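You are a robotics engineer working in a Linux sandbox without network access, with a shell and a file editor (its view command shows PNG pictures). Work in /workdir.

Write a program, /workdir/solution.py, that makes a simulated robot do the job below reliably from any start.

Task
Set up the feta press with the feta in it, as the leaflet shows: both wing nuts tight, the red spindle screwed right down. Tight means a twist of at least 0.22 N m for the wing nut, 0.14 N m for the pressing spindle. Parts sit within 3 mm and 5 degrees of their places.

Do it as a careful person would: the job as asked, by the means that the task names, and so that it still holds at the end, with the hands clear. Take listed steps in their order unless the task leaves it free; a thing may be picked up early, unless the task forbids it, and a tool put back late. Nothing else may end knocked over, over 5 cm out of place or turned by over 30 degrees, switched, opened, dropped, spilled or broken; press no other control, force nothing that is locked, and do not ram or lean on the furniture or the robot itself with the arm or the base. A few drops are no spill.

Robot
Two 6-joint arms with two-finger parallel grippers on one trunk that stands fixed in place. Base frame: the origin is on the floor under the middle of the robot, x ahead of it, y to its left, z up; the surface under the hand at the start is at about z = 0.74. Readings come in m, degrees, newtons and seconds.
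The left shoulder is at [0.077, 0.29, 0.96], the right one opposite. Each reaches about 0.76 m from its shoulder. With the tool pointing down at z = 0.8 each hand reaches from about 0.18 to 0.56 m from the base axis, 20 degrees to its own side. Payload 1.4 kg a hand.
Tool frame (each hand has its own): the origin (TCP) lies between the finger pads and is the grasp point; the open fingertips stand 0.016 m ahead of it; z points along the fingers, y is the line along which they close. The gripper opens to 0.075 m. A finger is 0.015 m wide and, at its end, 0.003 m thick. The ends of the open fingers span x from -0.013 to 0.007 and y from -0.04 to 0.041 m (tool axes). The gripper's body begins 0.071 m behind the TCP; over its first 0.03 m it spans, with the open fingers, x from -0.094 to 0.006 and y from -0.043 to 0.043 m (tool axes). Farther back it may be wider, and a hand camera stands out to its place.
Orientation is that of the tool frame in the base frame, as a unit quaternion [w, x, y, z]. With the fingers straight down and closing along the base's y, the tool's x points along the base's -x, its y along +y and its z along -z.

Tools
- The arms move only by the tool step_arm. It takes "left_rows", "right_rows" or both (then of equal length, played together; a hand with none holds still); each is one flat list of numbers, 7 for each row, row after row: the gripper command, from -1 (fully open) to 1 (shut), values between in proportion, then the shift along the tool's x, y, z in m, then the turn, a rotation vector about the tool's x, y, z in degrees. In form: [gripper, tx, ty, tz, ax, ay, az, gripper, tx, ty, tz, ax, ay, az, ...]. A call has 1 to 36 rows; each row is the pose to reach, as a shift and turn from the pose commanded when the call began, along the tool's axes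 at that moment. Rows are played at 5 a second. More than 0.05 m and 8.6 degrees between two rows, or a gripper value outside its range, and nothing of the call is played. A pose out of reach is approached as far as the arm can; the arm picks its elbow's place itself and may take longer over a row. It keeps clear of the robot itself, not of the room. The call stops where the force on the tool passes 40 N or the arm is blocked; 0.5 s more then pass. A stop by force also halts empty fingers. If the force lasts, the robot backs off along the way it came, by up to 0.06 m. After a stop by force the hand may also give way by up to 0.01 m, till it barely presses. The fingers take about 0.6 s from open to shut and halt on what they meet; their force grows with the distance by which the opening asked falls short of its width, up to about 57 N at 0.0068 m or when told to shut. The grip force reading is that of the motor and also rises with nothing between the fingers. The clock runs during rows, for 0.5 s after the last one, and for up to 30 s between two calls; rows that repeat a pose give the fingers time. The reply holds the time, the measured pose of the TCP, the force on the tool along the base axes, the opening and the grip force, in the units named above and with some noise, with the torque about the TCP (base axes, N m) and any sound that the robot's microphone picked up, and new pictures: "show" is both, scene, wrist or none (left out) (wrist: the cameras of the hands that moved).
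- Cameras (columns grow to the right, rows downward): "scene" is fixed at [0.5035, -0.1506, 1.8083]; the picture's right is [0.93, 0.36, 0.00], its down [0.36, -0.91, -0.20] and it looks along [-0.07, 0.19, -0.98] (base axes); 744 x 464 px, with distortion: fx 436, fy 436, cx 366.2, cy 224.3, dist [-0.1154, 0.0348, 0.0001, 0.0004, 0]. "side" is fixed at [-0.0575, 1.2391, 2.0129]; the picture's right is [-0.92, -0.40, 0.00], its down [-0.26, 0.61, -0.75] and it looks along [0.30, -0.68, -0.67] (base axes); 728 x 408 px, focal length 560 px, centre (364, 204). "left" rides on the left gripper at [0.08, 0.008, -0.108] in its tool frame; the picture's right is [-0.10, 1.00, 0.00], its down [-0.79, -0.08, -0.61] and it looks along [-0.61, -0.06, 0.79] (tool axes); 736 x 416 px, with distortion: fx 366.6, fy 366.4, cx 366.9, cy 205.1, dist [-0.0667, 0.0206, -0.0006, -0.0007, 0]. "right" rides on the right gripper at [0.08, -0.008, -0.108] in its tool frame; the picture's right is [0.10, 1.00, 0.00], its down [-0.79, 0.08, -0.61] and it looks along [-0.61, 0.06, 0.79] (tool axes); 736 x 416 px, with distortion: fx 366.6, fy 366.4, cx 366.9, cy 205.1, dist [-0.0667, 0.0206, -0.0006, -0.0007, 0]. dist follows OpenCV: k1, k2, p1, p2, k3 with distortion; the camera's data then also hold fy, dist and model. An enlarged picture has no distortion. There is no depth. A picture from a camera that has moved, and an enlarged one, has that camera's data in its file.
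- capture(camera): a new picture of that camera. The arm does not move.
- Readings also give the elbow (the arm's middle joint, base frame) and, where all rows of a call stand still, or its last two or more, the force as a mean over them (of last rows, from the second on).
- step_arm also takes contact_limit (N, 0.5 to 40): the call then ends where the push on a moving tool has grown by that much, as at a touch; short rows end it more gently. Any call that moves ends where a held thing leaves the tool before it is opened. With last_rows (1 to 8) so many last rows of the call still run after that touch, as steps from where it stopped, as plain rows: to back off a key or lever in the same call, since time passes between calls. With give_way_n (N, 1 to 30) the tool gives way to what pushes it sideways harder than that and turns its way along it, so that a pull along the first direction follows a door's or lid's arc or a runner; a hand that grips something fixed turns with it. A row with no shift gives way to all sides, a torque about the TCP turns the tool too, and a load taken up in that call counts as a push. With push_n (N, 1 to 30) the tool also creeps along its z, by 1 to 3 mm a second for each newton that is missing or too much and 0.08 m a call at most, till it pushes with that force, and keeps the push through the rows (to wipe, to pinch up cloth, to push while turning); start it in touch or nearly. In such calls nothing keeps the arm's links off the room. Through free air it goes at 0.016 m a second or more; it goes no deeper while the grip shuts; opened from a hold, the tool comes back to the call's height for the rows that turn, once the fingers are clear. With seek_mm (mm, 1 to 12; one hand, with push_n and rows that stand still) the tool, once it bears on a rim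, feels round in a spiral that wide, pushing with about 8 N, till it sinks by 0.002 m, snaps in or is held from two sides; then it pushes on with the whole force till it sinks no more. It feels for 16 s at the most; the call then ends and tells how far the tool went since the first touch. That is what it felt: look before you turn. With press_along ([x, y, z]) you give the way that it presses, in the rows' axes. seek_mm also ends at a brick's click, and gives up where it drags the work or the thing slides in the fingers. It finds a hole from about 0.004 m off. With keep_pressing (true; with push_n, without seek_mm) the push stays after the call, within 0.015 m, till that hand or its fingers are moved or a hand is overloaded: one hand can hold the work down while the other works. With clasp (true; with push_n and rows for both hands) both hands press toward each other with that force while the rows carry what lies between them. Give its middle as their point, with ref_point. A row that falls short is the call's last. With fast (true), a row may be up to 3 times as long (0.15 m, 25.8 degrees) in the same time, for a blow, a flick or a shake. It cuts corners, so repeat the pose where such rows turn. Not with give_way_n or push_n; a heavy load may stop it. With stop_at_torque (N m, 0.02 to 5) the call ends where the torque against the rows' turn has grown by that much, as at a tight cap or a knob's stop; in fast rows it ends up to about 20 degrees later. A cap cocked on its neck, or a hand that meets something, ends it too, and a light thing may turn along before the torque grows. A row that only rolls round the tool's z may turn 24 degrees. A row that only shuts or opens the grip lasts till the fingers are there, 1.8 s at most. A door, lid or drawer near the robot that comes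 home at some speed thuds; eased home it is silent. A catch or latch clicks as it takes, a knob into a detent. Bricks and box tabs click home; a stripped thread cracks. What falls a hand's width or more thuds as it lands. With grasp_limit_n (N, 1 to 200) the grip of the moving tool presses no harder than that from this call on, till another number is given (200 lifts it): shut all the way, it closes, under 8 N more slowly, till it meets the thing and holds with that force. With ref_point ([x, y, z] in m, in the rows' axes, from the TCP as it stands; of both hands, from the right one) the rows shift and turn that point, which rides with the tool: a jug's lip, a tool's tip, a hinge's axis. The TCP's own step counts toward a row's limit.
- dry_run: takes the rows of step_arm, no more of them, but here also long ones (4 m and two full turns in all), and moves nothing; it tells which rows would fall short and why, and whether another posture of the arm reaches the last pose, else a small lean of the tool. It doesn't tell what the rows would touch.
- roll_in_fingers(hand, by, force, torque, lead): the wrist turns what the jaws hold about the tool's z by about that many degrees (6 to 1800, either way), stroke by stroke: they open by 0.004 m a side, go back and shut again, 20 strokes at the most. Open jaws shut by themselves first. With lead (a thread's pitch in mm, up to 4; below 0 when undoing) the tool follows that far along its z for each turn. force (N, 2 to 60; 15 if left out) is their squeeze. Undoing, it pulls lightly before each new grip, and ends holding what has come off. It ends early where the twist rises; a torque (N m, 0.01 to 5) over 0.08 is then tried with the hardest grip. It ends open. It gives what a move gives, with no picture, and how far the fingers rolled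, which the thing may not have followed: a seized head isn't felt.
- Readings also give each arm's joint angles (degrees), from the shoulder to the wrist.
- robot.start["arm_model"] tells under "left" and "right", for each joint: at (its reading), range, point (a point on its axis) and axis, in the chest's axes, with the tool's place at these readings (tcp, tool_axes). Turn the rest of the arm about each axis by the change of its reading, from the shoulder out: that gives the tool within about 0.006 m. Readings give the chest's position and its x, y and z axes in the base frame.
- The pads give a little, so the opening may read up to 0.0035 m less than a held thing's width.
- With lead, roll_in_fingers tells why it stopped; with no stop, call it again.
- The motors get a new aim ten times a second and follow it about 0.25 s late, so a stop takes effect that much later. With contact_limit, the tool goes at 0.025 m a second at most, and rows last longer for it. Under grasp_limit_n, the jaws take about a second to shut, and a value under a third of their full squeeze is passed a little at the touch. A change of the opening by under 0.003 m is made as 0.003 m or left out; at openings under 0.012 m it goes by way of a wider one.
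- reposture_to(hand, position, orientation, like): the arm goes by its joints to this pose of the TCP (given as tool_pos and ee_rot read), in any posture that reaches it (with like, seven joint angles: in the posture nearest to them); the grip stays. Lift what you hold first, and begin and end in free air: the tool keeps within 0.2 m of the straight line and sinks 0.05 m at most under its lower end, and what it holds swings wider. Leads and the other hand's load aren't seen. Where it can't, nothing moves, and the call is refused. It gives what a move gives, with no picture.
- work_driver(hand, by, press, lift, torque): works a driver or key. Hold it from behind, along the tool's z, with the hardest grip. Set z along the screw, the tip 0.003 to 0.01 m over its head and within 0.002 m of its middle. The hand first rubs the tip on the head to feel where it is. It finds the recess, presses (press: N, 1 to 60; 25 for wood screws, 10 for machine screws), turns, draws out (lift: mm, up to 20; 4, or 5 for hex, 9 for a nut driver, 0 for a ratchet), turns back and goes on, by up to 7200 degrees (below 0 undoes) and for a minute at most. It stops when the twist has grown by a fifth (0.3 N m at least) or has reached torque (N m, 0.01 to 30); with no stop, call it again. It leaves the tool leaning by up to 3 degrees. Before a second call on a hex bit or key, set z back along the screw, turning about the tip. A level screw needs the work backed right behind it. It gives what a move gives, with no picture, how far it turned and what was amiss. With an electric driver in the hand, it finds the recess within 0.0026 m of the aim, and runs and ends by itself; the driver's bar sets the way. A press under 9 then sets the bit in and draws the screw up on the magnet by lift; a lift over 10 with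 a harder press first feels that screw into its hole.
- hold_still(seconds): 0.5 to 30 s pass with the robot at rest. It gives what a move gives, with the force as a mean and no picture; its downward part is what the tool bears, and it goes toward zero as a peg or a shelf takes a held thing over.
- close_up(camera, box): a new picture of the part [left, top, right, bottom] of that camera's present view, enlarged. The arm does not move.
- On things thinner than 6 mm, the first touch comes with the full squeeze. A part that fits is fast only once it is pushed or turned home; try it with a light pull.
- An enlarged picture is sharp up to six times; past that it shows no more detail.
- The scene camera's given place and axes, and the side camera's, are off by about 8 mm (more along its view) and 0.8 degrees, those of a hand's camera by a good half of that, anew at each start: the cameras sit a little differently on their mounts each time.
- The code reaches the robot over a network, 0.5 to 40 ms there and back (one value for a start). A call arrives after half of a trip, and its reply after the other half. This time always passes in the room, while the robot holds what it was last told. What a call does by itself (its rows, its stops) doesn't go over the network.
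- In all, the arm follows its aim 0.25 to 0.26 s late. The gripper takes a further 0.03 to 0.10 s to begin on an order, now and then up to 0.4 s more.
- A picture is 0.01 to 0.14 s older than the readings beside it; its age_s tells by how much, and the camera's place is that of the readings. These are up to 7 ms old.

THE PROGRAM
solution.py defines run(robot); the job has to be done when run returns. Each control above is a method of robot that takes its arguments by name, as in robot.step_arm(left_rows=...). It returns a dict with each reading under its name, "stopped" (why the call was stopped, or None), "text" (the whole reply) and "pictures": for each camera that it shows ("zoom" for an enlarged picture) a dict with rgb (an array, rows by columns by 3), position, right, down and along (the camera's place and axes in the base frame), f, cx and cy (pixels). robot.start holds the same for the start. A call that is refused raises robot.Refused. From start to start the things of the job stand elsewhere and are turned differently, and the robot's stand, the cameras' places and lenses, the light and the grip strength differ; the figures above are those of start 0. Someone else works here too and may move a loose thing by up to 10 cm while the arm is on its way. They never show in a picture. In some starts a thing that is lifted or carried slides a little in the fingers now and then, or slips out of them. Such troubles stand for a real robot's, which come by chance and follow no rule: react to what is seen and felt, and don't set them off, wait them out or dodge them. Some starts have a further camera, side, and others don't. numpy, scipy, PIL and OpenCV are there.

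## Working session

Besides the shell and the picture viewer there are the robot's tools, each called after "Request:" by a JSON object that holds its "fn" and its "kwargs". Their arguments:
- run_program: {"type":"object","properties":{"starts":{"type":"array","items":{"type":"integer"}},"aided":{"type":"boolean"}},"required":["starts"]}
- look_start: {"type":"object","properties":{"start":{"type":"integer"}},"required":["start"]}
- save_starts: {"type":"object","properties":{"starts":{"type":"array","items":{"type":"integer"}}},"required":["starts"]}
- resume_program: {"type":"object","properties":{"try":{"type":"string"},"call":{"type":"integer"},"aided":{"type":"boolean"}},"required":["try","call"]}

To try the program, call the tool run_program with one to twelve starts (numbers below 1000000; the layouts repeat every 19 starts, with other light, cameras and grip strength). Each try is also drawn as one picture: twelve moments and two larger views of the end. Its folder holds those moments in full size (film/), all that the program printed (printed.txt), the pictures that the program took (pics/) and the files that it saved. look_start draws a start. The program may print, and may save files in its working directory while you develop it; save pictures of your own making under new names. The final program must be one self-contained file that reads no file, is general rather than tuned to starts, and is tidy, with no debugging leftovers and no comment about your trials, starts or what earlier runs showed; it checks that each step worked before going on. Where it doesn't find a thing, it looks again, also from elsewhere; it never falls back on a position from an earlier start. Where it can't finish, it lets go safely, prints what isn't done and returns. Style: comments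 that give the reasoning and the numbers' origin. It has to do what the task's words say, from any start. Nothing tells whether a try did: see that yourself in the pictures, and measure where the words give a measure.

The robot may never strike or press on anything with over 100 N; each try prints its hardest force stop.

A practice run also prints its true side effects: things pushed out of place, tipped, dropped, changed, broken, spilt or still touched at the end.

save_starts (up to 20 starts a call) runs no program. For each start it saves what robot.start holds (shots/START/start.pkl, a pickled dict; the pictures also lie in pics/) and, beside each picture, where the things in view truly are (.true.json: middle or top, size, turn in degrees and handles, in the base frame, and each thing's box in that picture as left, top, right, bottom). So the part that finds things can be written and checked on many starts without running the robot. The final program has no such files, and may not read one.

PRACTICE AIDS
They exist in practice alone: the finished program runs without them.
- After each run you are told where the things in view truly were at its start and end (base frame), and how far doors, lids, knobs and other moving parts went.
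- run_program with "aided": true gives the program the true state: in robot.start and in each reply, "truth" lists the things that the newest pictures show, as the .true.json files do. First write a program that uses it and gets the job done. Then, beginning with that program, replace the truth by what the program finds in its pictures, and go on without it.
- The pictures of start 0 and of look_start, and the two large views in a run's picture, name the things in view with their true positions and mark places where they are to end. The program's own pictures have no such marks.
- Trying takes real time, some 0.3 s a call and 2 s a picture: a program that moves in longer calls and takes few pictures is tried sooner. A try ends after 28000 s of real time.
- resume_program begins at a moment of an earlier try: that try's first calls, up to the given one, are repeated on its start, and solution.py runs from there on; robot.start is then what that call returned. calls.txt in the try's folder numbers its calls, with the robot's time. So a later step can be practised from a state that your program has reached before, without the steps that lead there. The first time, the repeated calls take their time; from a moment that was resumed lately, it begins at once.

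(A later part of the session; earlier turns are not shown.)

```bash
cd /workdir/dev/src; cat p00_head.py p10_shape.py p20_parts.py
```

```text
"""Sets up the feta press as its leaflet shows."""
import functools
import itertools

import cv2
import numpy as np
from scipy.spatial import ConvexHull
from scipy.spatial.transform import Rotation

MM = 0.001
DEG = np.pi / 180
HANDS = ("left", "right")
X, Y, Z = np.eye(3)


# --------------------------------------------------------------------------------------
# Poses
# --------------------------------------------------------------------------------------
def rot(axis, degrees):
    return Rotation.from_rotvec(np.asarray(axis, float) * degrees * DEG).as_matrix()


def pose(p=(0, 0, 0), R=None):
    T = np.eye(4)
    T[:3, 3] = p
    if R is not None:
        T[:3, :3] = R
    return T


def inv(T):
    return pose(-T[:3, :3].T @ T[:3, 3], T[:3, :3].T)


def apply(T, points):
    return points @ T[:3, :3].T + T[:3, 3]


def unit(v):
    return v / np.maximum(np.linalg.norm(v, axis=-1, keepdims=True), 1e-12)


def rotvec(R):
    return Rotation.from_matrix(R).as_rotvec()


def nudge(T, d):
    """T shifted by d[:3] and turned about its own origin by d[3:], both along the outer axes."""
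    return pose(T[:3, 3] + d[:3], Rotation.from_rotvec(d[3:]).as_matrix() @ T[:3, :3])


def gap(A, B):
    """The d for which nudge(A, d) is B."""
    return np.r_[B[:3, 3] - A[:3, 3], rotvec(B[:3, :3] @ A[:3, :3].T)]


def shifted(T, by):
    return pose(T[:3, 3] + by, T[:3, :3])


def yaw_of(T):
    return np.arctan2(T[1, 0], T[0, 0]) / DEG


def angle_between(a, b):
    return np.arccos(np.clip(np.dot(unit(a), unit(b)), -1, 1)) / DEG


def wrap(degrees, period=360.0):
    return (degrees + period / 2) % period - period / 2


def skew(v):
    return np.array([[0, -v[2], v[1]], [v[2], 0, -v[0]], [-v[1], v[0], 0]])


DOWN = np.diag([-1.0, 1.0, -1.0])  # fingers down, closing along y, camera towards the robot


# --------------------------------------------------------------------------------------
# Shapes: unions of convex pieces, with the edges that a camera can see on them
# --------------------------------------------------------------------------------------
def ring(r, z, at=(0, 0), n=24):
    a = np.arange(n) * 2 * np.pi / n
    return np.c_[at[0] + r * np.cos(a), at[1] + r * np.sin(a), np.full(n, float(z))]


def rect(hx, hy, z, r=0.0, at=(0, 0)):
    """Outline of a rectangle with half sides hx, hy and corners of radius r."""
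    turns = np.linspace(0, 90, 5) if r else [45.0]
    return np.array([[at[0] + sx * (hx - r) + r * np.cos((90 * k + a) * DEG),
                      at[1] + sy * (hy - r) + r * np.sin((90 * k + a) * DEG), z]
                     for k, (sx, sy) in enumerate([(1, 1), (-1, 1), (-1, -1), (1, -1)]) for a in turns])


def block(x, y, z):
    return np.array(list(itertools.product(x, y, z)), float)


def cylinder(r, z0, z1, at=(0, 0), top=None, n=24):
    return np.vstack([ring(r, z0, at, n), ring(top or r, z1, at, n)])


def soft_block(hx, hy, z0, z1, r):
    """A block with all edges rounded to radius r."""
    return np.vstack([rect(hx - r + r * s, hy - r + r * s, z, max(r * s, 0.05))
                      for s, c in [(0.38, 0.92), (0.71, 0.71), (0.92, 0.38), (1.0, 0.0)]
                      for z in (z0 + r - r * c, z1 - r + r * c)] +
                     [rect(hx - r, hy - r, z, 0.05) for z in (z0, z1)])


def both_ways(points):
    return [points, points * [-1, -1, 1]]


class Shape:
    """pieces: (corner points in mm, colour) for each convex piece; marks: closed outlines in mm on
    upward faces (holes, slots, inlays); step: the spacing of the samples along edges, in mm."""

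    def __init__(self, pieces, marks=(), step=3.0):
        self.corners = [p * MM for p, _ in pieces]
        self.colours = [c for _, c in pieces]
        self.colour = next(c for c in self.colours if c)
        self.step = step * MM
        hulls = [ConvexHull(p) for p in self.corners]
        self.planes = [np.unique(np.round(h.equations, 7), axis=0) for h in hulls]
        self.middles = np.array([(p.max(0) + p.min(0)) / 2 for p in self.corners])
        self.radii = np.array([np.linalg.norm(p - m, axis=1).max() for p, m in zip(self.corners, self.middles)])
        self.points = np.vstack([h.points[h.vertices] for h in hulls])
        self.middle = (self.points.max(0) + self.points.min(0)) / 2
        self.radius = np.linalg.norm(self.points - self.middle, axis=1).max()
        self._sample_edges(hulls, marks)
        self._sample_faces(hulls, 1.5 * step * MM)
        cloud = np.vstack([self.points, self.at, self.skin])  # thinned out, to check clearances with
        self.cloud = cloud[np.unique(np.round(cloud / max(1.2 * self.step, 3 * MM)), axis=0, return_index=True)[1]]

    def _sample_edges(self, hulls, marks):
        rows = []

        def add(a, b, n1, n2, piece, carry):
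            """Samples along a..b; carry hands the unused length on, so short facets aren't oversampled."""
            length = np.linalg.norm(b - a)
            n = int((length + carry) / step)
            for k in range(n):
                rows.append(np.r_[a + (b - a) * (k + 0.5) / n, (b - a) / length, n1, n2, piece])
            return length + carry - n * step

        for piece, h in enumerate(hulls):
            step = min(self.step, max(self.radii[piece] / 5, MM))  # small features fix a pose best
            carry = step / 2
            for i, (corners, beside) in enumerate(zip(h.simplices, h.neighbors)):
                for k, j in enumerate(beside):
                    n1, n2 = h.equations[i, :3], h.equations[j, :3]
                    if j > i and n1 @ n2 < 0.9999:
                        a, b = h.points[np.delete(corners, k)]
                        carry = add(a, b, n1, n2, piece, carry)
        rows = np.array(rows)
        # A seam between two pieces is no edge: round a true one, less than half the space is solid.
        side = np.cross(rows[:, 3:6], rows[:, 6:9])
        solid = sum(self.depth(rows[:, :3] + 0.2 * MM * (np.cos(a) * rows[:, 6:9] + np.sin(a) * side)) > 0
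                    for a in (np.arange(36) + 0.5) * 10 * DEG)
        rows = list(rows[solid < 18])
        for outline in marks:
            step = min(self.step, max(np.ptp(outline, axis=0).max() * MM / 8, MM))
            carry = step / 2
            for a, b in zip(outline * MM, np.roll(outline, -1, 0) * MM):
                carry = add(a, b, Z, Z, -1, carry)
        rows = np.array(rows)
        self.at, self.along, self.n1, self.n2 = rows[:, :3], rows[:, 3:6], rows[:, 6:9], rows[:, 9:12]
        self.piece = rows[:, 12].astype(int)
        self.sharp = (np.sum(self.n1 * self.n2, 1) < np.cos(50 * DEG)) | (self.piece < 0)

    def _sample_faces(self, hulls, step):
        """Points spread over the outer surface, each with its normal and its piece."""
        rng = np.random.default_rng(0)
        rows = []
        for piece, h in enumerate(hulls):
            a, b, c = h.points[h.simplices].transpose(1, 0, 2)
            area = np.linalg.norm(np.cross(b - a, c - a), axis=1) / 2
            n = int(area.sum() / step ** 2) + 4
            k = np.searchsorted(np.cumsum(area), (np.arange(n) + 0.5) / n * area.sum())
            w = rng.dirichlet([1, 1, 1], n)
            rows.append(np.c_[w[:, :1] * a[k] + w[:, 1:2] * b[k] + w[:, 2:] * c[k], h.equations[k, :3], np.full(n, piece)])
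        rows = np.vstack(rows)
        rows = rows[self.depth(rows[:, :3] + 0.2 * MM * rows[:, 3:6]) < 0]
        self.skin, self.skin_normal = rows[:, :3], rows[:, 3:6]
        self.skin_tinted = np.array([c is not None for c in self.colours])[rows[:, 6].astype(int)]

    def depth(self, points):
        """How far each point lies inside the shape; below zero, about its distance outside."""
        return np.max([-(points @ e[:, :3].T + e[:, 3]).max(1) for e in self.planes], 0)

    def hides(self, eye, points, margin):
        """Which of the points the shape, grown by margin, hides from the eye (all in its own frame)."""
        hidden = np.zeros(len(points), bool)
        rays = points - eye
        length = np.linalg.norm(rays, axis=1)
        to = self.middles - eye
        ahead = rays @ to.T / length[:, None]
        reach = self.radii + 2 * max(margin, 0)
        near = (np.sum(to ** 2, 1) - ahead ** 2 < reach ** 2) & (ahead - reach < length[:, None])
        for k in np.flatnonzero(near.any(0)):
            i = np.flatnonzero(near[:, k] & ~hidden)
            e = self.planes[k]
            slope = rays[i] @ e[:, :3].T
            t = (margin - e[:, 3] - e[:, :3] @ eye) / np.where(np.abs(slope) < 1e-12, 1e-12, slope)
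            enter = np.where(slope <= -1e-12, t, 0).max(1)
            leave = np.where(slope > -1e-12, t, 1).min(1)
            hidden[i] = enter < np.minimum(leave, 1)
        return hidden




# --------------------------------------------------------------------------------------
# The parts, in mm as measured from pictures. Origin: middle of the underside; x: the long side.
# --------------------------------------------------------------------------------------
TABLE = 0.74
BOARD = 12 * MM
ROD_X, ROD_TOP, HUB = 88 * MM, 134 * MM, 8.5 * MM


def base_shape():
    places = [(sx * x, sy * y) for x, y in [(75, 30), (45, 52.5)] for sx in (1, -1) for sy in (1, -1)]
    pins = [np.vstack([cylinder(3.8, 25, 27.2, at, n=16), ring(1.4, 30.7, at, 16)]) for at in places]
    rods = both_ways(cylinder(3.95, 25, 126, (88, 0))) + both_ways(cylinder(3.95, 126, 134, (88, 0)))
    return Shape([(soft_block(110, 62.5, 0, 25, 4), "wood")] + [(p, None) for p in rods + pins],
                 [ring(3.95, 25, at) for at in places + [(88, 0), (-88, 0)]], step=3.5)


def tray_shape():
    outer, inner = rect(69.7, 47.2, 0, 4.5), rect(67.6, 45.1, 0, 2.4)
    runs = [list(range(k, k + 5)) for k in range(0, 20, 5)] + [[k - 1, k] for k in range(0, 20, 5)]  # corners, then sides
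    walls = [np.vstack([outer[run], inner[run]]) for run in runs]
    pieces = [np.vstack([outer, outer + 3 * Z])] + [np.vstack([w, w + 17.6 * Z]) for w in walls]
    return Shape([(p, "steel") for p in pieces], [rect(67, 44.5, 5.8, 2)])  # the floor's fillet gleams


def drain_shape():
    rail = [[x, y, z] for x in (-35, 35) for y, z in [(34, 6), (34, 8.3), (37, 12.7), (39.8, 12.7), (39.8, 6)]]
    tab = [[x, y, z] for y in (-14, 14) for x, z in [(56.6, 6), (56.6, 19.5), (59.6, 27.5), (64.5, 27.5), (64.5, 6)]]
    pieces = [block((-65, 65), (-42.7, 42.7), (0, 6))] + both_ways(np.array(rail)) + both_ways(np.array(tab))
    return Shape([(p, "blue") for p in pieces], [rect(1.4, 24, 6, at=(x, 0)) for x in range(-45, 50, 10)])


def mould_shape():
    walls = both_ways(block((-55.5, 55.5), (29.5, 33), (0, 55))) + both_ways(block((52, 55.5), (-33, 33), (0, 55)))
    return Shape([(p, "yellow") for p in walls])


def nut_shape():
    wing = [[x, y, z] for y in (-1.8, 1.8) for x, z in [(7, 3), (11.7, 3), (20.8, 12.2), (20.8, 20.8), (15, 22.6), (7, 12.8)]]
    return Shape([(p, "brass") for p in [cylinder(8.5, 0, 13, n=32)] + both_ways(np.array(wing))], [ring(5.1, 13)], step=1.2)


def spindle_shape():
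    knob = [cylinder(10, 40.6, 49.4), cylinder(18.3, 49.4, 63)] + [cylinder(6, 49.4, 63, p[:2], n=16) for p in ring(17.5, 0, n=6)]
    return Shape([(cylinder(5.4, 0, 40.6), None)] + [(p, "red") for p in knob], step=1.5)


SHAPES = {
    "base": base_shape(), "tray": tray_shape(), "drain": drain_shape(), "mould": mould_shape(),
    "feta": Shape([(soft_block(50.1, 27.5, 0, 40.3, 4.6), "cream")]),
    "plate": Shape([(block((-50.8, 50.8), (-28.3, 28.3), (0, 7.7)), "wood"), (cylinder(12.9, 7.7, 29.5), "wood")], [ring(9.1, 29.5)], 2),
    "tube": Shape([(cylinder(8.9, 0, 86, n=32), "black")], [ring(4.8, 86)], 2),
    "bar": Shape([(block((-105, 105), (-16, 16), (0, 13.8)), "brown")],
                 [ring(4.7, 13.8, (88, 0)), ring(4.7, 13.8, (-88, 0)), ring(12.1, 13.8), ring(6.5, 13.8)], 2),
    "nut": nut_shape(), "spindle": spindle_shape(),
    "holder": Shape([(cylinder(11, 0, 22, n=32), "white")], [ring(6, 22)], 2),
    "green board": Shape([(block((-124.8, 124.8), (-164.8, 164.8), (0, 12)), "green")], step=7),
    "white board": Shape([(block((-124.8, 124.8), (-164.8, 164.8), (0, 12)), "white")], step=7),
    "leaflet": Shape([(np.array([[x, y, z] for y in (-210, 210) for x, z in [(-96, 0), (38, 265), (96, 0)]]), "white")], step=9),
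    "cradle": Shape([(p, "white") for p in both_ways(block((43, 55), (-23, 23), (-10, 9)))], step=5),
    "peg": Shape([(cylinder(4.5, 0, 14, n=8), "white")]),
}
ON_TABLE = ("green board", "white board", "leaflet", "base")
FLAT = ("green board", "white board", "cradle", "peg")  # these hide nothing

# A finger in the tool's axes, from its tip back: z, x of its two edges, y of its outer and inner face.
FINGER_SECTIONS = [(16, 5.3, -5.5, 2.6, 0), (10.7, 7.3, -10.4, 2.3, 0), (2, 7.2, -18.2, 3.7, 0), (-13.7, 7.5, -31.6, 6.35, 0.8),
                   (-26.6, 7.7, -43, 11.4, 1.5), (-45.1, 7.8, -61, 19.2, 2.9), (-56, 7.8, -100, 25, 2)]
OPEN = 0.075


def finger_pieces(side, width=0.0, bulk=0.0):
    """bulk: how much thicker than at its edge the finger is taken to be, as a share."""
    cuts = [np.array([[front, inner, z], [front, outer * (1 + bulk), z], [back, inner + 2 + bulk * outer, z], [back, inner, z]])
            for z, front, back, outer, inner in FINGER_SECTIONS]
    return [((np.vstack(pair) + width / 2 / MM * Y) * [1, side, 1], "black") for pair in zip(cuts, cuts[1:])]


def jaws_shape(width):
    """Both fingers as their own camera sees them: only their outlines stand out."""
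    shape = Shape(finger_pieces(1, width)[:-1] + finger_pieces(-1, width)[:-1], step=1.5)
    shape.sharp[:] = False
    return shape


FINGERS = {side: Shape(finger_pieces(side, bulk=0.2), step=2) for side in (1, -1)}
PALM = Shape([(block((-103, 8), (-50, 50), (-86, -56)), "black"), (block((-30, 8), (-66, 66), (-75, -55)), "black"),
              (cylinder(31, -215, -86, (-45, 0), n=12), "black"), (block((-20, 75), (-14, 14), (-133, -115)), "black"),
              (soft_block(19, 26, -143, -104, 12) + 88 * X, "black")], step=3)
RAIL = Shape([(block((-103, 8), (-66, 66), (-86, -55)), "black")], step=30)  # what of the palm its own camera sees


def gripper(T, width):
    """The gripper's shapes with their poses, for a tool pose and an opening."""
    return [(FINGERS[side], T @ pose(side * width / 2 * Y)) for side in (1, -1)] + [(PALM, T)]
```

```bash
cd /workdir/dev/src; cat p30_picture.py p50_survey.py
```

```text
# --------------------------------------------------------------------------------------
# Pictures, and fitting a shape's pose to the edges and colours in one
# --------------------------------------------------------------------------------------
# Ranges of hue (degrees), saturation and brightness, wide enough for any of the cameras' casts.
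COLOURS = {
    "blue": (198, 230, 0.25, 1, 0.1, 1), "red": (-12, 19, 0.38, 1, 0.1, 1), "brown": (8, 28, 0.2, 0.68, 0.1, 0.75),
    "wood": (26, 39, 0.24, 0.6, 0.3, 1), "yellow": (37, 56, 0.35, 1, 0.2, 1), "brass": (35, 75, 0.36, 1, 0.1, 1),
    "green": (90, 170, 0.14, 1, 0.2, 1), "black": (-60, 300, 0, 0.35, 0, 0.33), "cream": (28, 110, 0, 0.3, 0.4, 1),
    "white": (-60, 300, 0, 0.17, 0.45, 1), "steel": (-60, 300, 0, 0.22, 0.25, 1),
}
PALE = ("cream", "white", "steel")  # the table has these colours too, so they don't mark an outline
BINS = 8  # directions of edges


class Picture:
    def __init__(self, shot):
        self.rgb = shot["rgb"]
        self.told = pose(shot["position"], Rotation.from_matrix(np.c_[shot["right"], shot["down"], shot["along"]]).as_matrix())
        self.f = np.array([shot["f"], shot.get("fy", shot["f"])])
        self.centre = np.array([shot["cx"], shot["cy"]]) - 0.5  # counted from the first pixel's middle
        self.dist = shot.get("dist")
        self.size = np.array(self.rgb.shape[1::-1])
        self.fine = cv2.GaussianBlur(self.rgb.astype("f4"), (0, 0), 0.8)
        self._maps = {}

    def project(self, points):
        """Pixels of points given in the camera's axes."""
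        x = points[..., :2] / np.maximum(points[..., 2:], 1e-3)
        if self.dist is not None:
            r2 = np.minimum(x[..., :1] ** 2 + x[..., 1:] ** 2, 2.5)
            x = x * (1 + r2 * (self.dist[0] + r2 * self.dist[1])).astype(x.dtype)
        return x * self.f.astype(x.dtype) + self.centre.astype(x.dtype)

    def shows(self, points, border=4):
        u = self.project(points)
        return (points[..., 2] > 0.03) & (u > border).all(-1) & (u < self.size - 1 - border).all(-1)

    def tint(self, colour, stride=1):
        """How well each pixel fits the colour, 0 to 1, in a map with every stride-th pixel."""
        if (colour, stride) not in self._maps:
            if stride > 1:
                fit = cv2.GaussianBlur(self.tint(colour), (0, 0), stride / 1.5)[::stride, ::stride]
            else:
                if "hsv" not in self._maps:
                    hue, sat, val = cv2.split(cv2.cvtColor(self.fine / 255, cv2.COLOR_RGB2HSV))
                    self._maps["hsv"] = np.where(hue > 300, hue - 360, hue), sat, val
                limits = np.reshape(COLOURS[colour], (3, 2)).tolist()
                beyond = [np.maximum(low - v, v - high) / soft for v, (low, high), soft in zip(self._maps["hsv"], limits, (4, 0.08, 0.08))]
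                fit = np.clip(1 - np.maximum.reduce(beyond), 0, 1)
            self._maps[colour, stride] = np.ascontiguousarray(fit)
        return self._maps[colour, stride]

    def edges(self, stride):
        """For each direction, how clear an edge lies within about a stride of each stride-th pixel."""
        if stride not in self._maps:
            if 0 not in self._maps:
                gx, gy = cv2.Sobel(self.fine, -1, 1, 0, scale=1 / 8), cv2.Sobel(self.fine, -1, 0, 1, scale=1 / 8)
                xx, yy, xy = (cv2.blur(cv2.transform(a * b, np.ones((1, 3))), (3, 3)) for a, b in [(gx, gx), (gy, gy), (gx, gy)])
                power = np.hypot(xx - yy, 2 * xy) + 1e-6
                clear, cos, sin = power / (power + 12), (xx - yy) / power, 2 * xy / power
                self._maps[0] = [clear * np.clip((cos * float(np.cos(a)) + sin * float(np.sin(a)) - 0.55) / 0.35, 0, 1)
                                 for a in np.arange(BINS) * 2 * np.pi / BINS]
            reach = np.ones((stride // 2 * 2 + 1,) * 2, "u1")
            self._maps[stride] = np.array([cv2.GaussianBlur(cv2.dilate(m, reach)[::stride, ::stride], (0, 0), 0.8) for m in self._maps[0]])
        return self._maps[stride]


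class Sight:
    """What a camera at C would see of a shape at T. blockers: (shape, pose, margin) of what may hide it."""

    def __init__(self, picture, C, shape, T, blockers=()):
        self.picture, self.C, self.shape = picture, C, shape
        eye = apply(inv(T), C[:3, 3])
        towards = unit(eye - shape.at)
        facing1, facing2 = np.sum(towards * shape.n1, 1), np.sum(towards * shape.n2, 1)
        outline = (facing1 > 0) != (facing2 > 0)
        edge = np.flatnonzero(outline | shape.sharp & (facing1 > 0.05) & (facing2 > 0.05))
        skin = np.flatnonzero((np.sum(unit(eye - shape.skin) * shape.skin_normal, 1) > 0.3) & shape.skin_tinted)
        skin = skin[::len(skin) // 150 + 1]
        points = np.vstack([shape.at[edge], shape.skin[skin]])
        seen = ~shape.hides(eye, points, -0.15 * MM)
        whole = seen[:len(edge)].sum()
        seen &= picture.shows(apply(inv(C) @ T, points))
        # What a thing rests on must not hide its foot, so the rays end a little short.
        short = apply(T, points + 4 * MM * unit(eye - points))
        for other, at, margin in blockers:
            back = inv(at)
            seen[seen] = ~other.hides(apply(back, C[:3, 3]), apply(back, short[seen]), margin)
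        self.edge, self.skin = edge[seen[:len(edge)]], skin[seen[len(edge):]]
        self.outline = outline[self.edge] & (np.array(shape.colours, object)[shape.piece[self.edge]] == shape.colour)
        self.share = len(self.edge) / max(whole, 1)
        if len(self.edge):
            self.place(T)

    def place(self, T):
        """Pixels and outward normals of the edge samples, and how a nudge of T moves them."""
        self.T, shape, C, i = T, self.shape, self.C, self.edge
        points = apply(inv(C) @ T, shape.at[i])
        self.pixels = self.picture.project(points)
        slide = (self.picture.project(points[:, None] + 1e-5 * C[:3, :3]) - self.pixels[:, None]) / 1e-5
        arms = shape.at[i] @ T[:3, :3].T
        self.moves = np.concatenate([slide, np.cross(arms[:, :, None], slide, axis=1)], 1)
        along = unit(np.einsum("nk,nkj->nj", shape.along[i] @ T[:3, :3].T, slide))
        normals = np.c_[-along[:, 1], along[:, 0]]
        out = np.einsum("nk,nkj,nj->n", (shape.n1[i] + shape.n2[i]) @ T[:3, :3].T, slide, normals)
        self.normals = normals * np.where(out < 0, -1, 1)[:, None]

    def rate(self, nudges, stride, most=120):
        """A quick score, about 0 to 1, for each of many nudges of the pose."""
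        picture, shape, T = self.picture, self.shape, self.T
        k = np.arange(0, len(self.edge), len(self.edge) // most + 1)
        skin = self.skin[::len(self.skin) // (most // 3) + 1]
        local = np.vstack([shape.at[self.edge[k]], shape.skin[skin]]).astype("f4")
        turns = self.C[:3, :3].T @ Rotation.from_rotvec(nudges[:, 3:]).as_matrix() @ T[:3, :3]
        shifts = (T[:3, 3] + nudges[:, :3] - self.C[:3, 3]) @ self.C[:3, :3]
        u = picture.project(local @ turns.transpose(0, 2, 1).astype("f4") + shifts[:, None].astype("f4")) / stride
        edges = picture.edges(stride)
        height, width = edges.shape[1:]

        def index(v):
            v = (v + 0.5).astype("i4")
            return np.clip(v[..., 1], 0, height - 1) * width + np.clip(v[..., 0], 0, width - 1)

        normals = self.normals[k]
        bins = np.round(np.arctan2(normals[:, 1], normals[:, 0]) / np.pi * BINS).astype("i4") % BINS
        score = edges.take(index(u[:, :len(k)]) + bins * (height * width)).mean(1)
        tint = picture.tint(shape.colour, stride)
        if len(skin):
            score += 0.5 * tint.take(index(u[:, len(k):])).mean(1)
        rim = np.flatnonzero(self.outline[k])
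        if len(rim) and shape.colour not in PALE:
            score -= 0.3 * tint.take(index(u[:, rim] + (1 + 2 / stride) * normals[rim].astype("f4"))).mean(1)
        return score / 1.5

    def peaks(self, reach):
        """The clearest edges within reach pixels across each sample: their offsets and their weights."""
        steps = np.arange(-reach - 2, reach + 3)
        along = self.normals[:, ::-1] * [1, -1]

        def read(image, offsets, aside=0.0):
            where = (self.pixels + aside * along)[:, None] + offsets[..., None] * self.normals[:, None]
            return cv2.remap(image, where.astype("f4"), None, cv2.INTER_LINEAR, borderMode=cv2.BORDER_REPLICATE)

        profile = sum(read(self.picture.fine, steps, aside) for aside in (-1.5, 0, 1.5)) / 3
        slope = np.linalg.norm(profile[:, 2:] - profile[:, :-2], axis=2) / 2
        before, at, after = slope[:, :-2], slope[:, 1:-1], slope[:, 2:]
        offsets = steps[2:-2] + np.clip(0.5 * (before - after) / np.minimum(before - 2 * at + after, -1e-6), -1, 1)
        weights = np.where((at > before) & (at >= after), at ** 2 / (at ** 2 + 12), 0)
        if self.shape.colour not in PALE:  # an outline has the thing's colour on its inner side
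            inside = read(self.picture.tint(self.shape.colour), offsets - 2)
            weights = weights * np.where(self.outline[:, None], 0.35 + 0.65 * inside, 1)
        return offsets, weights

    def tinted(self):
        """The share of the visible surface that has the thing's colour."""
        if not len(self.skin):
            return 1.0
        u = self.picture.project(apply(inv(self.C) @ self.T, self.shape.skin[self.skin]))
        u = np.clip(np.round(u).astype(int), 0, self.picture.size - 1)
        return float(self.picture.tint(self.shape.colour)[u[:, 1], u[:, 0]].mean())


def match(offsets, weights, spread):
    """For each sample, the offset of the edge that probably is its own, and how probably it has one."""
    w = weights * np.exp(-0.5 * np.minimum((offsets / spread) ** 2, 50))
    w = w / (w.sum(1, keepdims=True) + 0.15)
    sure = w.sum(1)
    return (w * offsets).sum(1) / (sure + 1e-9), sure


def search(sight, cov, keep=3):
    """The few best-scoring nudges within the covariance: random trials that close in on their best."""
    rng = np.random.default_rng(0)
    root = np.linalg.cholesky(cov)
    moves = np.einsum("nkj,kl->njl", sight.moves, root).reshape(-1, 6)
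    power, axes = np.linalg.eigh(moves.T @ moves / len(sight.edge))
    pixels, root = np.sqrt(np.maximum(power, 1e-6)), root @ axes  # pixels per sigma along each axis
    if pixels.max() < 1.5:
        return np.zeros((1, 6))
    stride = 2 ** int(np.clip(np.round(np.log2(pixels.max() / 4)), 1, 4))
    trials = rng.normal(size=(2500, 6)) * 1.4 * np.minimum(pixels / stride, 1)
    while True:
        score = sight.rate(trials @ root.T, stride) - 0.004 * np.sum(trials ** 2, 1)
        best = []
        for _ in range(keep if stride <= 2 else 8):
            best.append(trials[score.argmax()])
            score[np.linalg.norm((trials - best[-1]) * pixels, axis=1) < 2 * stride] = -9
        best = np.array(best)
        if stride <= 2:
            break
        trials = np.repeat(best, 200, 0) + rng.normal(size=(1600, 6)) * np.minimum(0.5 * stride / pixels, 0.7)
        stride //= 2
    for spread in (1.5, 0.8):
        trials = best[:, None] + rng.normal(size=(keep, 200, 6)) * np.minimum(spread / pixels, 0.6)
        score = sight.rate(trials.reshape(-1, 6) @ root.T, 2).reshape(keep, -1) - 0.004 * np.sum(trials ** 2, 2)
        best = trials[np.arange(keep), score.argmax(1)]
    return best[score.max(1) > score.max() - 0.08] @ root.T


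class Fit:
    """The pose near T, within the covariance of nudges, at which a shape best fits a picture."""

    def __init__(self, picture, C, shape, T, cov, blockers=()):
        self.T, self.score, self.support, self.tint, self.sight = T, -9.0, 0.0, 0.0, Sight(picture, C, shape, T, blockers)
        self.in_view = len(self.sight.edge) >= 20 and self.sight.share > 0.1
        if not self.in_view:
            return
        prior = np.linalg.inv(cov)
        for d in search(self.sight, cov):
            for spreads in [(3, 2), (1.5, 1), (1, 0.8)]:
                sight = Sight(picture, C, shape, nudge(T, d), blockers)
                if len(sight.edge) < 15:
                    break
                offsets, weights = sight.peaks(int(2 * spreads[0]) + 1)
                J, step = np.einsum("nkj,nj->nk", sight.moves, sight.normals), np.zeros(6)
                # Samples less than 8 pixels apart share their errors.
                scale = np.median(np.linalg.norm(sight.moves[:, :3], axis=(1, 2))) / np.sqrt(2)  # pixels per metre
                worth = min(1.0, scale * shape.step / 8)
                for spread in np.repeat(spreads, 3):
                    miss, sure = match(offsets - (J @ step)[:, None], weights, spread)
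                    w = sure * worth / spread ** 2
                    info = J.T @ (J * w[:, None])
                    step = step + np.linalg.solve(info + prior, J.T @ (w * miss) - prior @ (d + step))
                d = gap(T, nudge(sight.T, step))
            else:
                sight.place(nudge(T, d))
                support, tint, surprise = float(sure.mean()), sight.tinted(), float(d @ prior @ d)
                score = support + 0.4 * tint - 0.003 * surprise
                if score > self.score:
                    self.T, self.sight, self.score, self.support, self.tint = sight.T, sight, score, support, tint
                    # Shading and the shape's own errors don't average out: a fit is worth about 14
                    # independent samples, each good to 0.4 pixels and 0.25 mm.
                    trust = min(1.0, 14 / (worth * sure.sum() + 1e-9)) * spread ** 2 / (0.4 ** 2 + (0.25 * MM * scale) ** 2)
                    self.info, self.pull = trust * info, trust * (info + prior) @ d


# --------------------------------------------------------------------------------------
# Finding things anywhere on the table
# --------------------------------------------------------------------------------------
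UPRIGHT, ON_SIDE, ON_END, UPSIDE_DOWN = np.eye(3), rot(X, 90), rot(Y, 90), rot(X, 180)
# How a thing may rest, likeliest first, each with the turn about the vertical after which it looks the same (0: any).
RESTS = {kind: [(UPRIGHT, 180)] for kind in SHAPES} | {
    "nut": [(ON_SIDE, 360), (UPRIGHT, 180)], "spindle": [(ON_SIDE, 360), (UPRIGHT, 60)], "tube": [(UPRIGHT, 0)], "holder": [(UPRIGHT, 0)]}
# The least share of its edges, and of its surface in its colour, for a fit to count as the thing.
CONVINCING = {"tray": (0.55, 0.0), "feta": (0.45, 0.6), "nut": (0.45, 0.45), "spindle": (0.38, 0.65),
              "white board": (0.3, 0.7), "leaflet": (0.3, 0.4)}
WORKPLACE = 0.15, 0.76, -0.5, 0.72  # x and y of all that the arms can reach on the table


def level(T, kind):
    """T, set straight into the nearest way of resting."""
    rest = max((rest for rest, _ in RESTS[kind]), key=lambda rest: rest[2] @ T[2, :3])
    R = Rotation.align_vectors([Z], [T[:3, :3] @ rest[2]])[0].as_matrix() @ T[:3, :3]
    return pose(apply(T, SHAPES[kind].middle) - R @ SHAPES[kind].middle, R)


def convincing(kind, fit, extra=0.0):
    support, tint = CONVINCING.get(kind, (0.5, 0.55))
    return fit.support >= support + extra and fit.tint >= tint


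def mosaic(shots):
    """Enlarged pictures of one camera, joined into one."""
    tiles = [Picture(shot) for shot in shots]
    f = tiles[0].f[0]
    corners = np.array([(np.array([0 * t.size, t.size]) - t.centre) * f / t.f for t in tiles])
    low = np.floor(corners.min((0, 1)))
    width, height = np.ceil(corners.max((0, 1)) - low).astype(int)
    total, weight = np.zeros((height, width, 3), "f4"), np.zeros((height, width), "f4")
    for t in tiles:
        M = np.c_[np.diag(f / t.f), -t.centre * f / t.f - low]
        fade = np.outer(*[np.minimum(np.arange(n), np.arange(n)[::-1]).clip(0, 40) for n in t.size[::-1]]).astype("f4")
        total += cv2.warpAffine(t.rgb * fade[..., None], M, (width, height))
        weight += cv2.warpAffine(fade, M, (width, height))
    rgb = np.where(weight[..., None] > 0, total / np.maximum(weight, 1e-6)[..., None], 150).astype("u1")
    return Picture(dict(shots[0], rgb=rgb, cx=0.5 - low[0], cy=0.5 - low[1]))


def find_edge(picture, C, before):
    """x of the table's front edge: the nearest line along y, short of x = before, that is darker on its near side."""
    xs, ys = np.arange(0.1, before, MM), np.arange(-0.35, 0.6, 4 * MM)
    points = np.stack(np.broadcast_arrays(xs[:, None], ys, TABLE), -1)
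    grey = cv2.remap(picture.fine, picture.project(apply(inv(C), points)).astype("f4"), None, cv2.INTER_LINEAR).mean(2)
    rise = cv2.dilate(grey[4:] - grey[:-4], np.ones((7, 1)))  # the camera's error may slant the line
    clear = np.clip(rise / 15, 0, 1).mean(1)
    found = np.flatnonzero(clear > max(0.75, clear.max() - 0.1))
    return xs[found[-1]] - 3 * MM if len(found) else None


def scan(world, picture, camera, kind, area, rests=None, height=None):
    """Fits of the kind, best first, with their middle in the area (x from, x to, y from, y to). They rest
    on the table or a board, or at the given height."""
    shape, C = SHAPES[kind], camera.T
    middle = np.array([np.mean(area[:2]), np.mean(area[2:]), TABLE])
    far = np.linalg.norm(C[:3, 3] - middle)
    stride = 2 ** int(np.clip(np.round(np.log2(min(shape.radius / 9, 7 * MM) * picture.f[0] / far)), 1, 4))
    step = stride * far / picture.f[0]
    places = np.stack(np.broadcast_arrays(np.arange(*area[:2], step)[:, None], np.arange(*area[2:], step), TABLE), -1).reshape(-1, 3)
    if kind not in ON_TABLE:
        places[:, 2] = height or world.ground(places) + (10 * MM if kind == "bar" else 0)
    places = places[picture.shows(apply(inv(C), places))]
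    if shape.colour not in PALE:  # only where its colour is
        u = np.round(picture.project(apply(inv(C), places + min(shape.middle[2], 0.02) * Z)) / stride).astype(int)
        tint = cv2.dilate(cv2.erode(picture.tint(shape.colour, stride), np.ones((2, 2))), np.ones((int(min(shape.radius, 0.04) / step) * 2 + 1,) * 2))
        places = places[tint[np.clip(u[:, 1], 0, len(tint) - 1), np.clip(u[:, 0], 0, tint.shape[1] - 1)] > 0.5]
    for other in world.things:
        if other.kind not in FLAT + ("holder",) and not kind.endswith("board"):
            at, corners = apply(inv(other.T), places), other.shape.points
            places = places[(np.abs(at - other.shape.middle) > np.ptp(corners, axis=0) / 2 + np.abs(other.T[2, :3]) * 0.03).any(1)]
    tiles = np.floor(places[:, :2] / (0.25 * far))
    trials = []
    for rest, period in rests or RESTS[kind]:
        laid = shape.points @ rest.T
        foot = np.r_[(laid.max(0) + laid.min(0))[:2] / 2, laid[:, 2].min()]
        turn = 2 * step / np.linalg.norm((laid - foot)[:, :2], axis=1).max() / DEG
        yaws = np.arange(-30, 30, turn) if kind == "leaflet" else np.linspace(0, period, int(period / turn) + 1, endpoint=False)
        for tile, yaw in itertools.product(np.unique(tiles, axis=0), yaws):
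            here = places[(tiles == tile).all(1)]
            T = pose(here.mean(0), rot(Z, yaw)) @ pose(-foot, rest)
            sight = Sight(picture, C, shape, T)
            if len(sight.edge) >= 20:
                nudges = np.c_[here - here.mean(0), 0 * here]
                nudges = nudges[np.argsort(-sight.rate(nudges, stride, 30))[:40]]
                trials += [(score, nudge(T, d)) for score, d in zip(sight.rate(nudges, stride), nudges)]
    trials.sort(key=lambda trial: -trial[0])
    chosen, fits = [], []
    for score, T in trials[:3000]:
        if len(chosen) == 10 or score < 0.6 * trials[0][0]:
            break
        if all(np.linalg.norm(apply(T, shape.middle) - apply(A, shape.middle)) > 3 * step or np.trace(A[:3, :3].T @ T[:3, :3]) < 2.6 for A in chosen):
            chosen.append(T)
    blockers = world.blockers(None, camera)
    for T in chosen:
        T, doubt = (T, 0) if height else world.settle(kind, T)
        cov = spread((step / MM, step / MM, 1), (1, 1, step / shape.radius / DEG)) + 2 * doubt
        fits.append(Fit(picture, C, shape, T, cov, blockers))
    return sorted(fits, key=lambda fit: -fit.score)
```

```bash
cd /workdir/dev/src; cat p40_world.py
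```

```text
# --------------------------------------------------------------------------------------
# The arms. Joints: swing, shoulder, elbow, wrist pitch, wrist yaw, roll; lengths from arm_model.
# --------------------------------------------------------------------------------------
HIP = {"left": np.array([0.06, 0.3, 0.96]), "right": np.array([0.06, -0.3, 0.96])}  # swing axis at shoulder height
SHOULDER, UPPER, FORE, CRANK, WRIST = 0.02, 0.264, 0.2522, 13.76, 0.0738
TCP = np.array([0.0443, 0, 0.1665])  # from the wrist yaw joint, in the tool's axes
# A little inside the joints' ranges; past these values of elbow and pitch the controller leans the tool.
LOWEST, HIGHEST = np.array([-140, -60, 36, -80, -80, -116]), np.array([140, 110, 168, 83, 80, 116])


def forward(hand, q):
    """The tool's pose at joint angles q, and each joint's point and axis."""
    swing, shoulder, elbow, pitch, yaw, roll = q * DEG
    out, aside = np.array([np.cos(swing), np.sin(swing), 0]), np.array([-np.sin(swing), np.cos(swing), 0])
    leans = [shoulder, shoulder + elbow - CRANK * DEG, shoulder + elbow + pitch, shoulder + elbow + pitch + np.pi / 2]
    upper, fore, wrist, across = np.sin(leans)[:, None] * out + np.cos(leans)[:, None] * Z
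    points = np.cumsum([HIP[hand], SHOULDER * out, UPPER * upper, FORE * fore, WRIST * wrist, 0 * Z], 0)
    z, y = np.cos(yaw) * wrist + np.sin(yaw) * aside, np.cos(yaw) * aside - np.sin(yaw) * wrist
    R = np.array([np.cos(roll) * across + np.sin(roll) * y, np.cos(roll) * y - np.sin(roll) * across, z]).T
    return pose(points[5] + R @ TCP, R), points, np.array([Z, aside, aside, aside, -across, z])


def joints(hand, T):
    """Joint angles for one tool pose or an array of them; out of reach, the elbow's is below its range."""
    x, z = T[..., :3, 0], T[..., :3, 2]
    w = T[..., :3, 3] - T[..., :3, :3] @ TCP - HIP[hand]
    swing = np.arctan2(w[..., 1], w[..., 0])
    cos, sin = np.cos(swing), np.sin(swing)
    yaw = np.arcsin(np.clip(z[..., 1] * cos - z[..., 0] * sin, -1, 1))
    lean = np.arctan2(z[..., 0] * cos + z[..., 1] * sin, z[..., 2]) % (2 * np.pi)
    across = np.stack([np.cos(lean) * cos, np.cos(lean) * sin, -np.sin(lean)], -1)
    roll = np.arctan2(-np.sum(across * T[..., :3, 1], -1), np.sum(across * x, -1))
    u = np.hypot(w[..., 0], w[..., 1]) - SHOULDER - WRIST * np.sin(lean)
    v = w[..., 2] - WRIST * np.cos(lean)
    far = np.hypot(u, v)
    shoulder = np.arctan2(u, v) - np.arccos(np.clip((UPPER ** 2 + far ** 2 - FORE ** 2) / (2 * UPPER * far), -1, 1))
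    elbow = np.arccos(np.clip((far ** 2 - UPPER ** 2 - FORE ** 2) / (2 * UPPER * FORE), -1, 1)) + CRANK * DEG
    return np.stack([swing, shoulder, elbow, lean - shoulder - elbow, yaw, roll], -1) / DEG


def leeway(q):
    """Degrees to the nearest joint limit."""
    return np.minimum(q - LOWEST, HIGHEST - q).min(-1)


def weight_torques(T, points, axes):
    """Rough torques (N m) of the arm's own weight on its joints, which its sag goes with."""
    middles = np.vstack([(points[1:4] + points[2:5]) / 2, points[4], apply(T, np.array([-0.04, 0, -0.09]))])
    weights = 9.8 * np.array([1.2, 1.0, 0.45, 0.4, 0.7])
    return np.array([axes[j] @ np.cross(weights[k:] @ (middles[k:] - points[j]), -Z) for j, k in enumerate([0, 0, 1, 2, 3, 4])])


def about(p):
    """Takes a small motion (shift, turn about the origin) to the same motion as (shift, turn about p)."""
    A = np.eye(6)
    A[:3, 3:] = -skew(p)
    return A


def turned(R):
    return np.kron(np.eye(2), R)


def spread(mm, degrees):
    """A covariance of nudges; one figure or three for each half."""
    return np.diag(np.r_[np.ones(3) * mm * MM, np.ones(3) * degrees * DEG] ** 2)


# --------------------------------------------------------------------------------------
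# One Kalman filter over the poses of all things and cameras and over the arms' errors
# --------------------------------------------------------------------------------------
class Thing:
    """Something with a pose on a parent: None (the room), another Thing or an Arm."""

    def __init__(self, world, kind, local, cov, parent=None):
        self.kind, self.shape, self.local, self.parent = kind, SHAPES.get(kind), local, parent
        self.index = world.grow(cov, self)

    @property
    def T(self):
        return self.local if self.parent is None else self.parent.T @ self.local

    def slopes(self, n):
        """How the filter's n unknowns move this thing."""
        J = np.zeros((6, n)) if self.parent is None else self.parent.slopes(n)
        J[:, self.index] = about(-self.T[:3, 3]) @ turned(np.eye(3) if self.parent is None else self.parent.T[:3, :3])
        return J

    def correct(self, d):
        self.local = nudge(self.local, d)


class Arm:
    """The true tool pose is the read one with: an offset in each joint, a sag of each joint by its
    torque, a shift of the whole arm, a small rest that is new in each posture, and the play in the
    swing joint's gears, by which it lags behind its motor."""
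    REST = np.r_[np.full(3, 0.7 * MM), np.full(3, 0.25 * DEG), 0.05 * DEG]
    PLAY = 0.12  # degrees to either side, as the hand's camera shows after moves to and fro

    def __init__(self, world, hand, reply):
        self.hand, self.world, self.parent = hand, world, None
        self.grip, self.held, self.pinch, self.asked = -1.0, None, 0.0, None  # pinch: the opening with which it took hold
        self.errors, self.lag = np.r_[np.zeros(6), np.array([0, 0, 0, 0.4, 0, 0]) * DEG, np.zeros(10)], 0.0
        sigmas = np.r_[np.array([1, 1, 1, 3, 2, 3, 0, 0.2, 0.2, 0.4, 0.4, 0.2]) * DEG, [0.008] * 3, self.REST]
        self.index = world.grow(np.diag(sigmas ** 2), self)
        self.read = None
        self.note(reply)
        self.camera = Thing(world, hand, inv(self.read) @ Picture(reply["pictures"][hand]).told, spread(4.5, 0.35), self)

    def note(self, reply):
        w, x, y, z = reply[self.hand + "_ee_rot"]
        read = pose(reply[self.hand + "_tool_pos"], Rotation.from_quat([x, y, z, w]).as_matrix())
        q = joints(self.hand, read)
        if self.read is not None:
            moved, swung = gap(self.read, read), q[0] - self.q[0]
            self.lag = np.clip(self.lag - swung, -self.PLAY, self.PLAY)
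            keep = np.exp(-np.r_[[np.linalg.norm(moved[:3]) / 0.2 + np.linalg.norm(moved[3:]) / (60 * DEG)] * 6, abs(swung) / self.PLAY])
            rest, P = self.index[15:], self.world.P
            self.errors[15:] *= keep
            P[rest] *= keep[:, None]
            P[:, rest] *= keep
            P[rest, rest] += (1 - keep ** 2) * self.REST ** 2
        self.read, self.q = read, q
        self.width, self.squeeze = reply[self.hand + "_gripper_width"], reply[self.hand + "_gripper_force"]
        self.force = np.array(reply.get(self.hand + "_mean force", reply[self.hand + "_wrist_force"]))
        self.correct(0)

    def bent(self, q):
        """By how many degrees the joints truly stand past these readings."""
        bent = (self.errors[:6] + self.errors[6:12] * weight_torques(*forward(self.hand, q))) / DEG
        bent[0] += self.lag + self.errors[21] / DEG
        return bent

    def true(self, q):
        return nudge(shifted(forward(self.hand, q + self.bent(q))[0], self.errors[12:15]), self.errors[15:21])

    def aim(self, T):
        """The joint readings at which the tool truly is at T. A swing of under 0.04 degrees (0.3 mm) isn't
        worth crossing the play for."""
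        q = joints(self.hand, shifted(nudge(T, -self.errors[15:21]), -self.errors[12:15]))
        q = q - self.bent(q - self.bent(q))
        swing = q[0] - self.q[0]
        q[0] += self.lag + np.sign(swing) * self.PLAY if abs(swing) > 0.04 else -swing
        return q

    def aims(self, tools):
        """The same to a degree, for many poses at once."""
        return joints(self.hand, tools - np.pad(self.errors[12:15, None], ((0, 1), (3, 0)))) - self.bent(np.array([0, 30, 70, 65, 0, 0]))

    def correct(self, d):
        self.errors = self.errors + d
        self.T = self.true(self.q)

    def slopes(self, n):
        T, points, axes = forward(self.hand, self.q + self.bent(self.q))
        turns = np.c_[np.cross(points + self.errors[12:15], axes), axes].T
        J = np.zeros((6, n))
        J[:, self.index] = np.c_[turns, turns * weight_torques(T, points, axes), np.eye(6)[:, :3], about(-self.T[:3, 3]), turns[:, 0]]
        return J


class World:
    FLOOR = spread(0.1, 0.08)  # what one fit is good for at best, given the shapes' own errors

    def __init__(self, start):
        self.P, self.members = np.zeros((0, 0)), []
        self.arms = {hand: Arm(self, hand, start) for hand in HANDS}
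        self.scene = Thing(self, "scene", Picture(start["pictures"]["scene"]).told, spread((7, 7, 12), 0.6))
        self.things, self.base = [], None
        self.edge = 0.15  # x of the table's front edge; it can't be nearer than the robot's own beam

    def grow(self, cov, member):
        n = len(self.P)
        self.P = np.pad(self.P, (0, len(cov)))
        self.P[n:, n:] = cov
        self.members.append(member)
        return np.arange(n, len(self.P))

    def add(self, kind, T, cov):
        self.things.append(Thing(self, kind, T, cov))
        return self.things[-1]

    def all(self, *kinds):
        return [t for t in self.things if t.kind in kinds]

    def group(self, thing):
        """The thing and what rides on it."""
        return [thing] + [t for t in self.things if t.parent is thing]

    def loosen(self, thing, cov):
        """The thing may have moved on its parent by this much (in the room's axes)."""
        R = turned(np.eye(3) if thing.parent is None else thing.parent.T[:3, :3])
        self.P[np.ix_(thing.index, thing.index)] += R.T @ cov @ R

    def reset(self, thing, T, cov, parent=None):
        """Forgets where the thing was."""
        self.P[thing.index] = self.P[:, thing.index] = 0
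        thing.parent, thing.local = parent, T if parent is None else inv(parent.T) @ T
        self.loosen(thing, cov)

    def attach(self, thing, parent, cov):
        """From now on the thing moves with this parent."""
        n, T, before = len(self.P), thing.T, thing.slopes(len(self.P))
        thing.parent, thing.local = parent, T if parent is None else inv(parent.T) @ T
        after = thing.slopes(n)
        own = after[:, thing.index].copy()
        after[:, thing.index] = 0
        F = np.eye(n)
        F[thing.index] = np.linalg.solve(own, before - after)
        self.P = F @ self.P @ F.T
        self.loosen(thing, cov)

    def relative(self, thing, other):
        """How the unknowns nudge the thing as seen from the other (or from the room)."""
        n = len(self.P)
        return about(thing.T[:3, 3]) @ (thing.slopes(n) - (0 if other is None else other.slopes(n)))

    def doubt(self, thing, other=None):
        J = self.relative(thing, other)
        return J @ self.P @ J.T + spread(0.05, 0.05)

    def learn(self, J, info, pull):
        """Takes in a measurement of J @ unknowns, given as its information and information vector."""
        gain = self.P @ J.T @ np.linalg.inv(np.eye(len(J)) + info @ J @ self.P @ J.T)
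        d = gain @ pull
        self.P = self.P - gain @ info @ J @ self.P
        self.P = (self.P + self.P.T) / 2
        for member in self.members:
            member.correct(d[member.index])

    def accept(self, thing, camera, fit):
        damp = np.linalg.inv(np.eye(6) + fit.info @ self.FLOOR)
        self.learn(self.relative(thing, camera), damp @ fit.info, damp @ fit.pull)

    def tie(self, thing, other, T, cov):
        """Takes in that the thing, as seen from the other, is at T."""
        info = np.linalg.inv(cov)
        self.learn(self.relative(thing, other), info, info @ gap(thing.T, T))

    def blockers(self, thing, camera):
        found = [(t.shape, t.T, 0.7 * MM) for t in self.things if t is not thing and t.kind not in FLAT]
        for arm in self.arms.values():
            own = arm is camera.parent
            found += [(RAIL if own and s is PALM else s, T, (0.7 if own else 4) * MM) for s, T in gripper(arm.T, arm.width)]
        return found

    def ground(self, points):
        """The height of the table or board under each point."""
        height = np.full(points.shape[:-1], TABLE)
        for board in self.all("green board", "white board"):
            height[(np.abs(apply(inv(board.T), points)[..., :2]) < board.shape.points.max(0)[:2]).all(-1)] = TABLE + BOARD
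        return height

    def settle(self, kind, T):
        """The pose, let down and tipped as it would come to rest, and by how much that is in doubt: much
        where a board's edge decides it, or for the bar, which its cradles hold 10 mm above the board."""
        shape = SHAPES[kind]
        if kind in ON_TABLE + ("bar",):
            return shifted(T, (TABLE + (BOARD + 10 * MM) * (kind == "bar") - T[2, 3]) * Z), spread((0, 0, 4 * (kind == "bar")), 0)
        middle, arms = apply(T, shape.middle), (shape.cloud - shape.middle) @ T[:3, :3].T
        arms = arms[arms[:, 2] < arms[:, 2].min() + 4 * MM]
        ground = self.ground(middle + arms)
        tips = np.array(list(itertools.product(np.arange(-20, 21, 2), repeat=2)) if np.ptp(ground) else [(0, 0)]) * DEG
        heights = (ground - arms[:, 2] * np.cos(np.linalg.norm(tips, axis=1))[:, None] - np.sin(tips) @ (arms[:, [1, 0]] * [1, -1]).T).max(1)
        best = np.argmin(heights + 1e-3 * np.linalg.norm(tips, axis=1))
        R = Rotation.from_rotvec(np.r_[tips[best], 0]).as_matrix() @ T[:3, :3]
        doubtful = tips[best].any() or np.ptp(self.ground(middle + ring(8 * MM, 0, n=4)))
        return pose(np.r_[middle[:2], heights[best]] - R @ shape.middle, R), spread((0, 0, 1.5), (3, 3, 0)) * bool(doubtful)
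```

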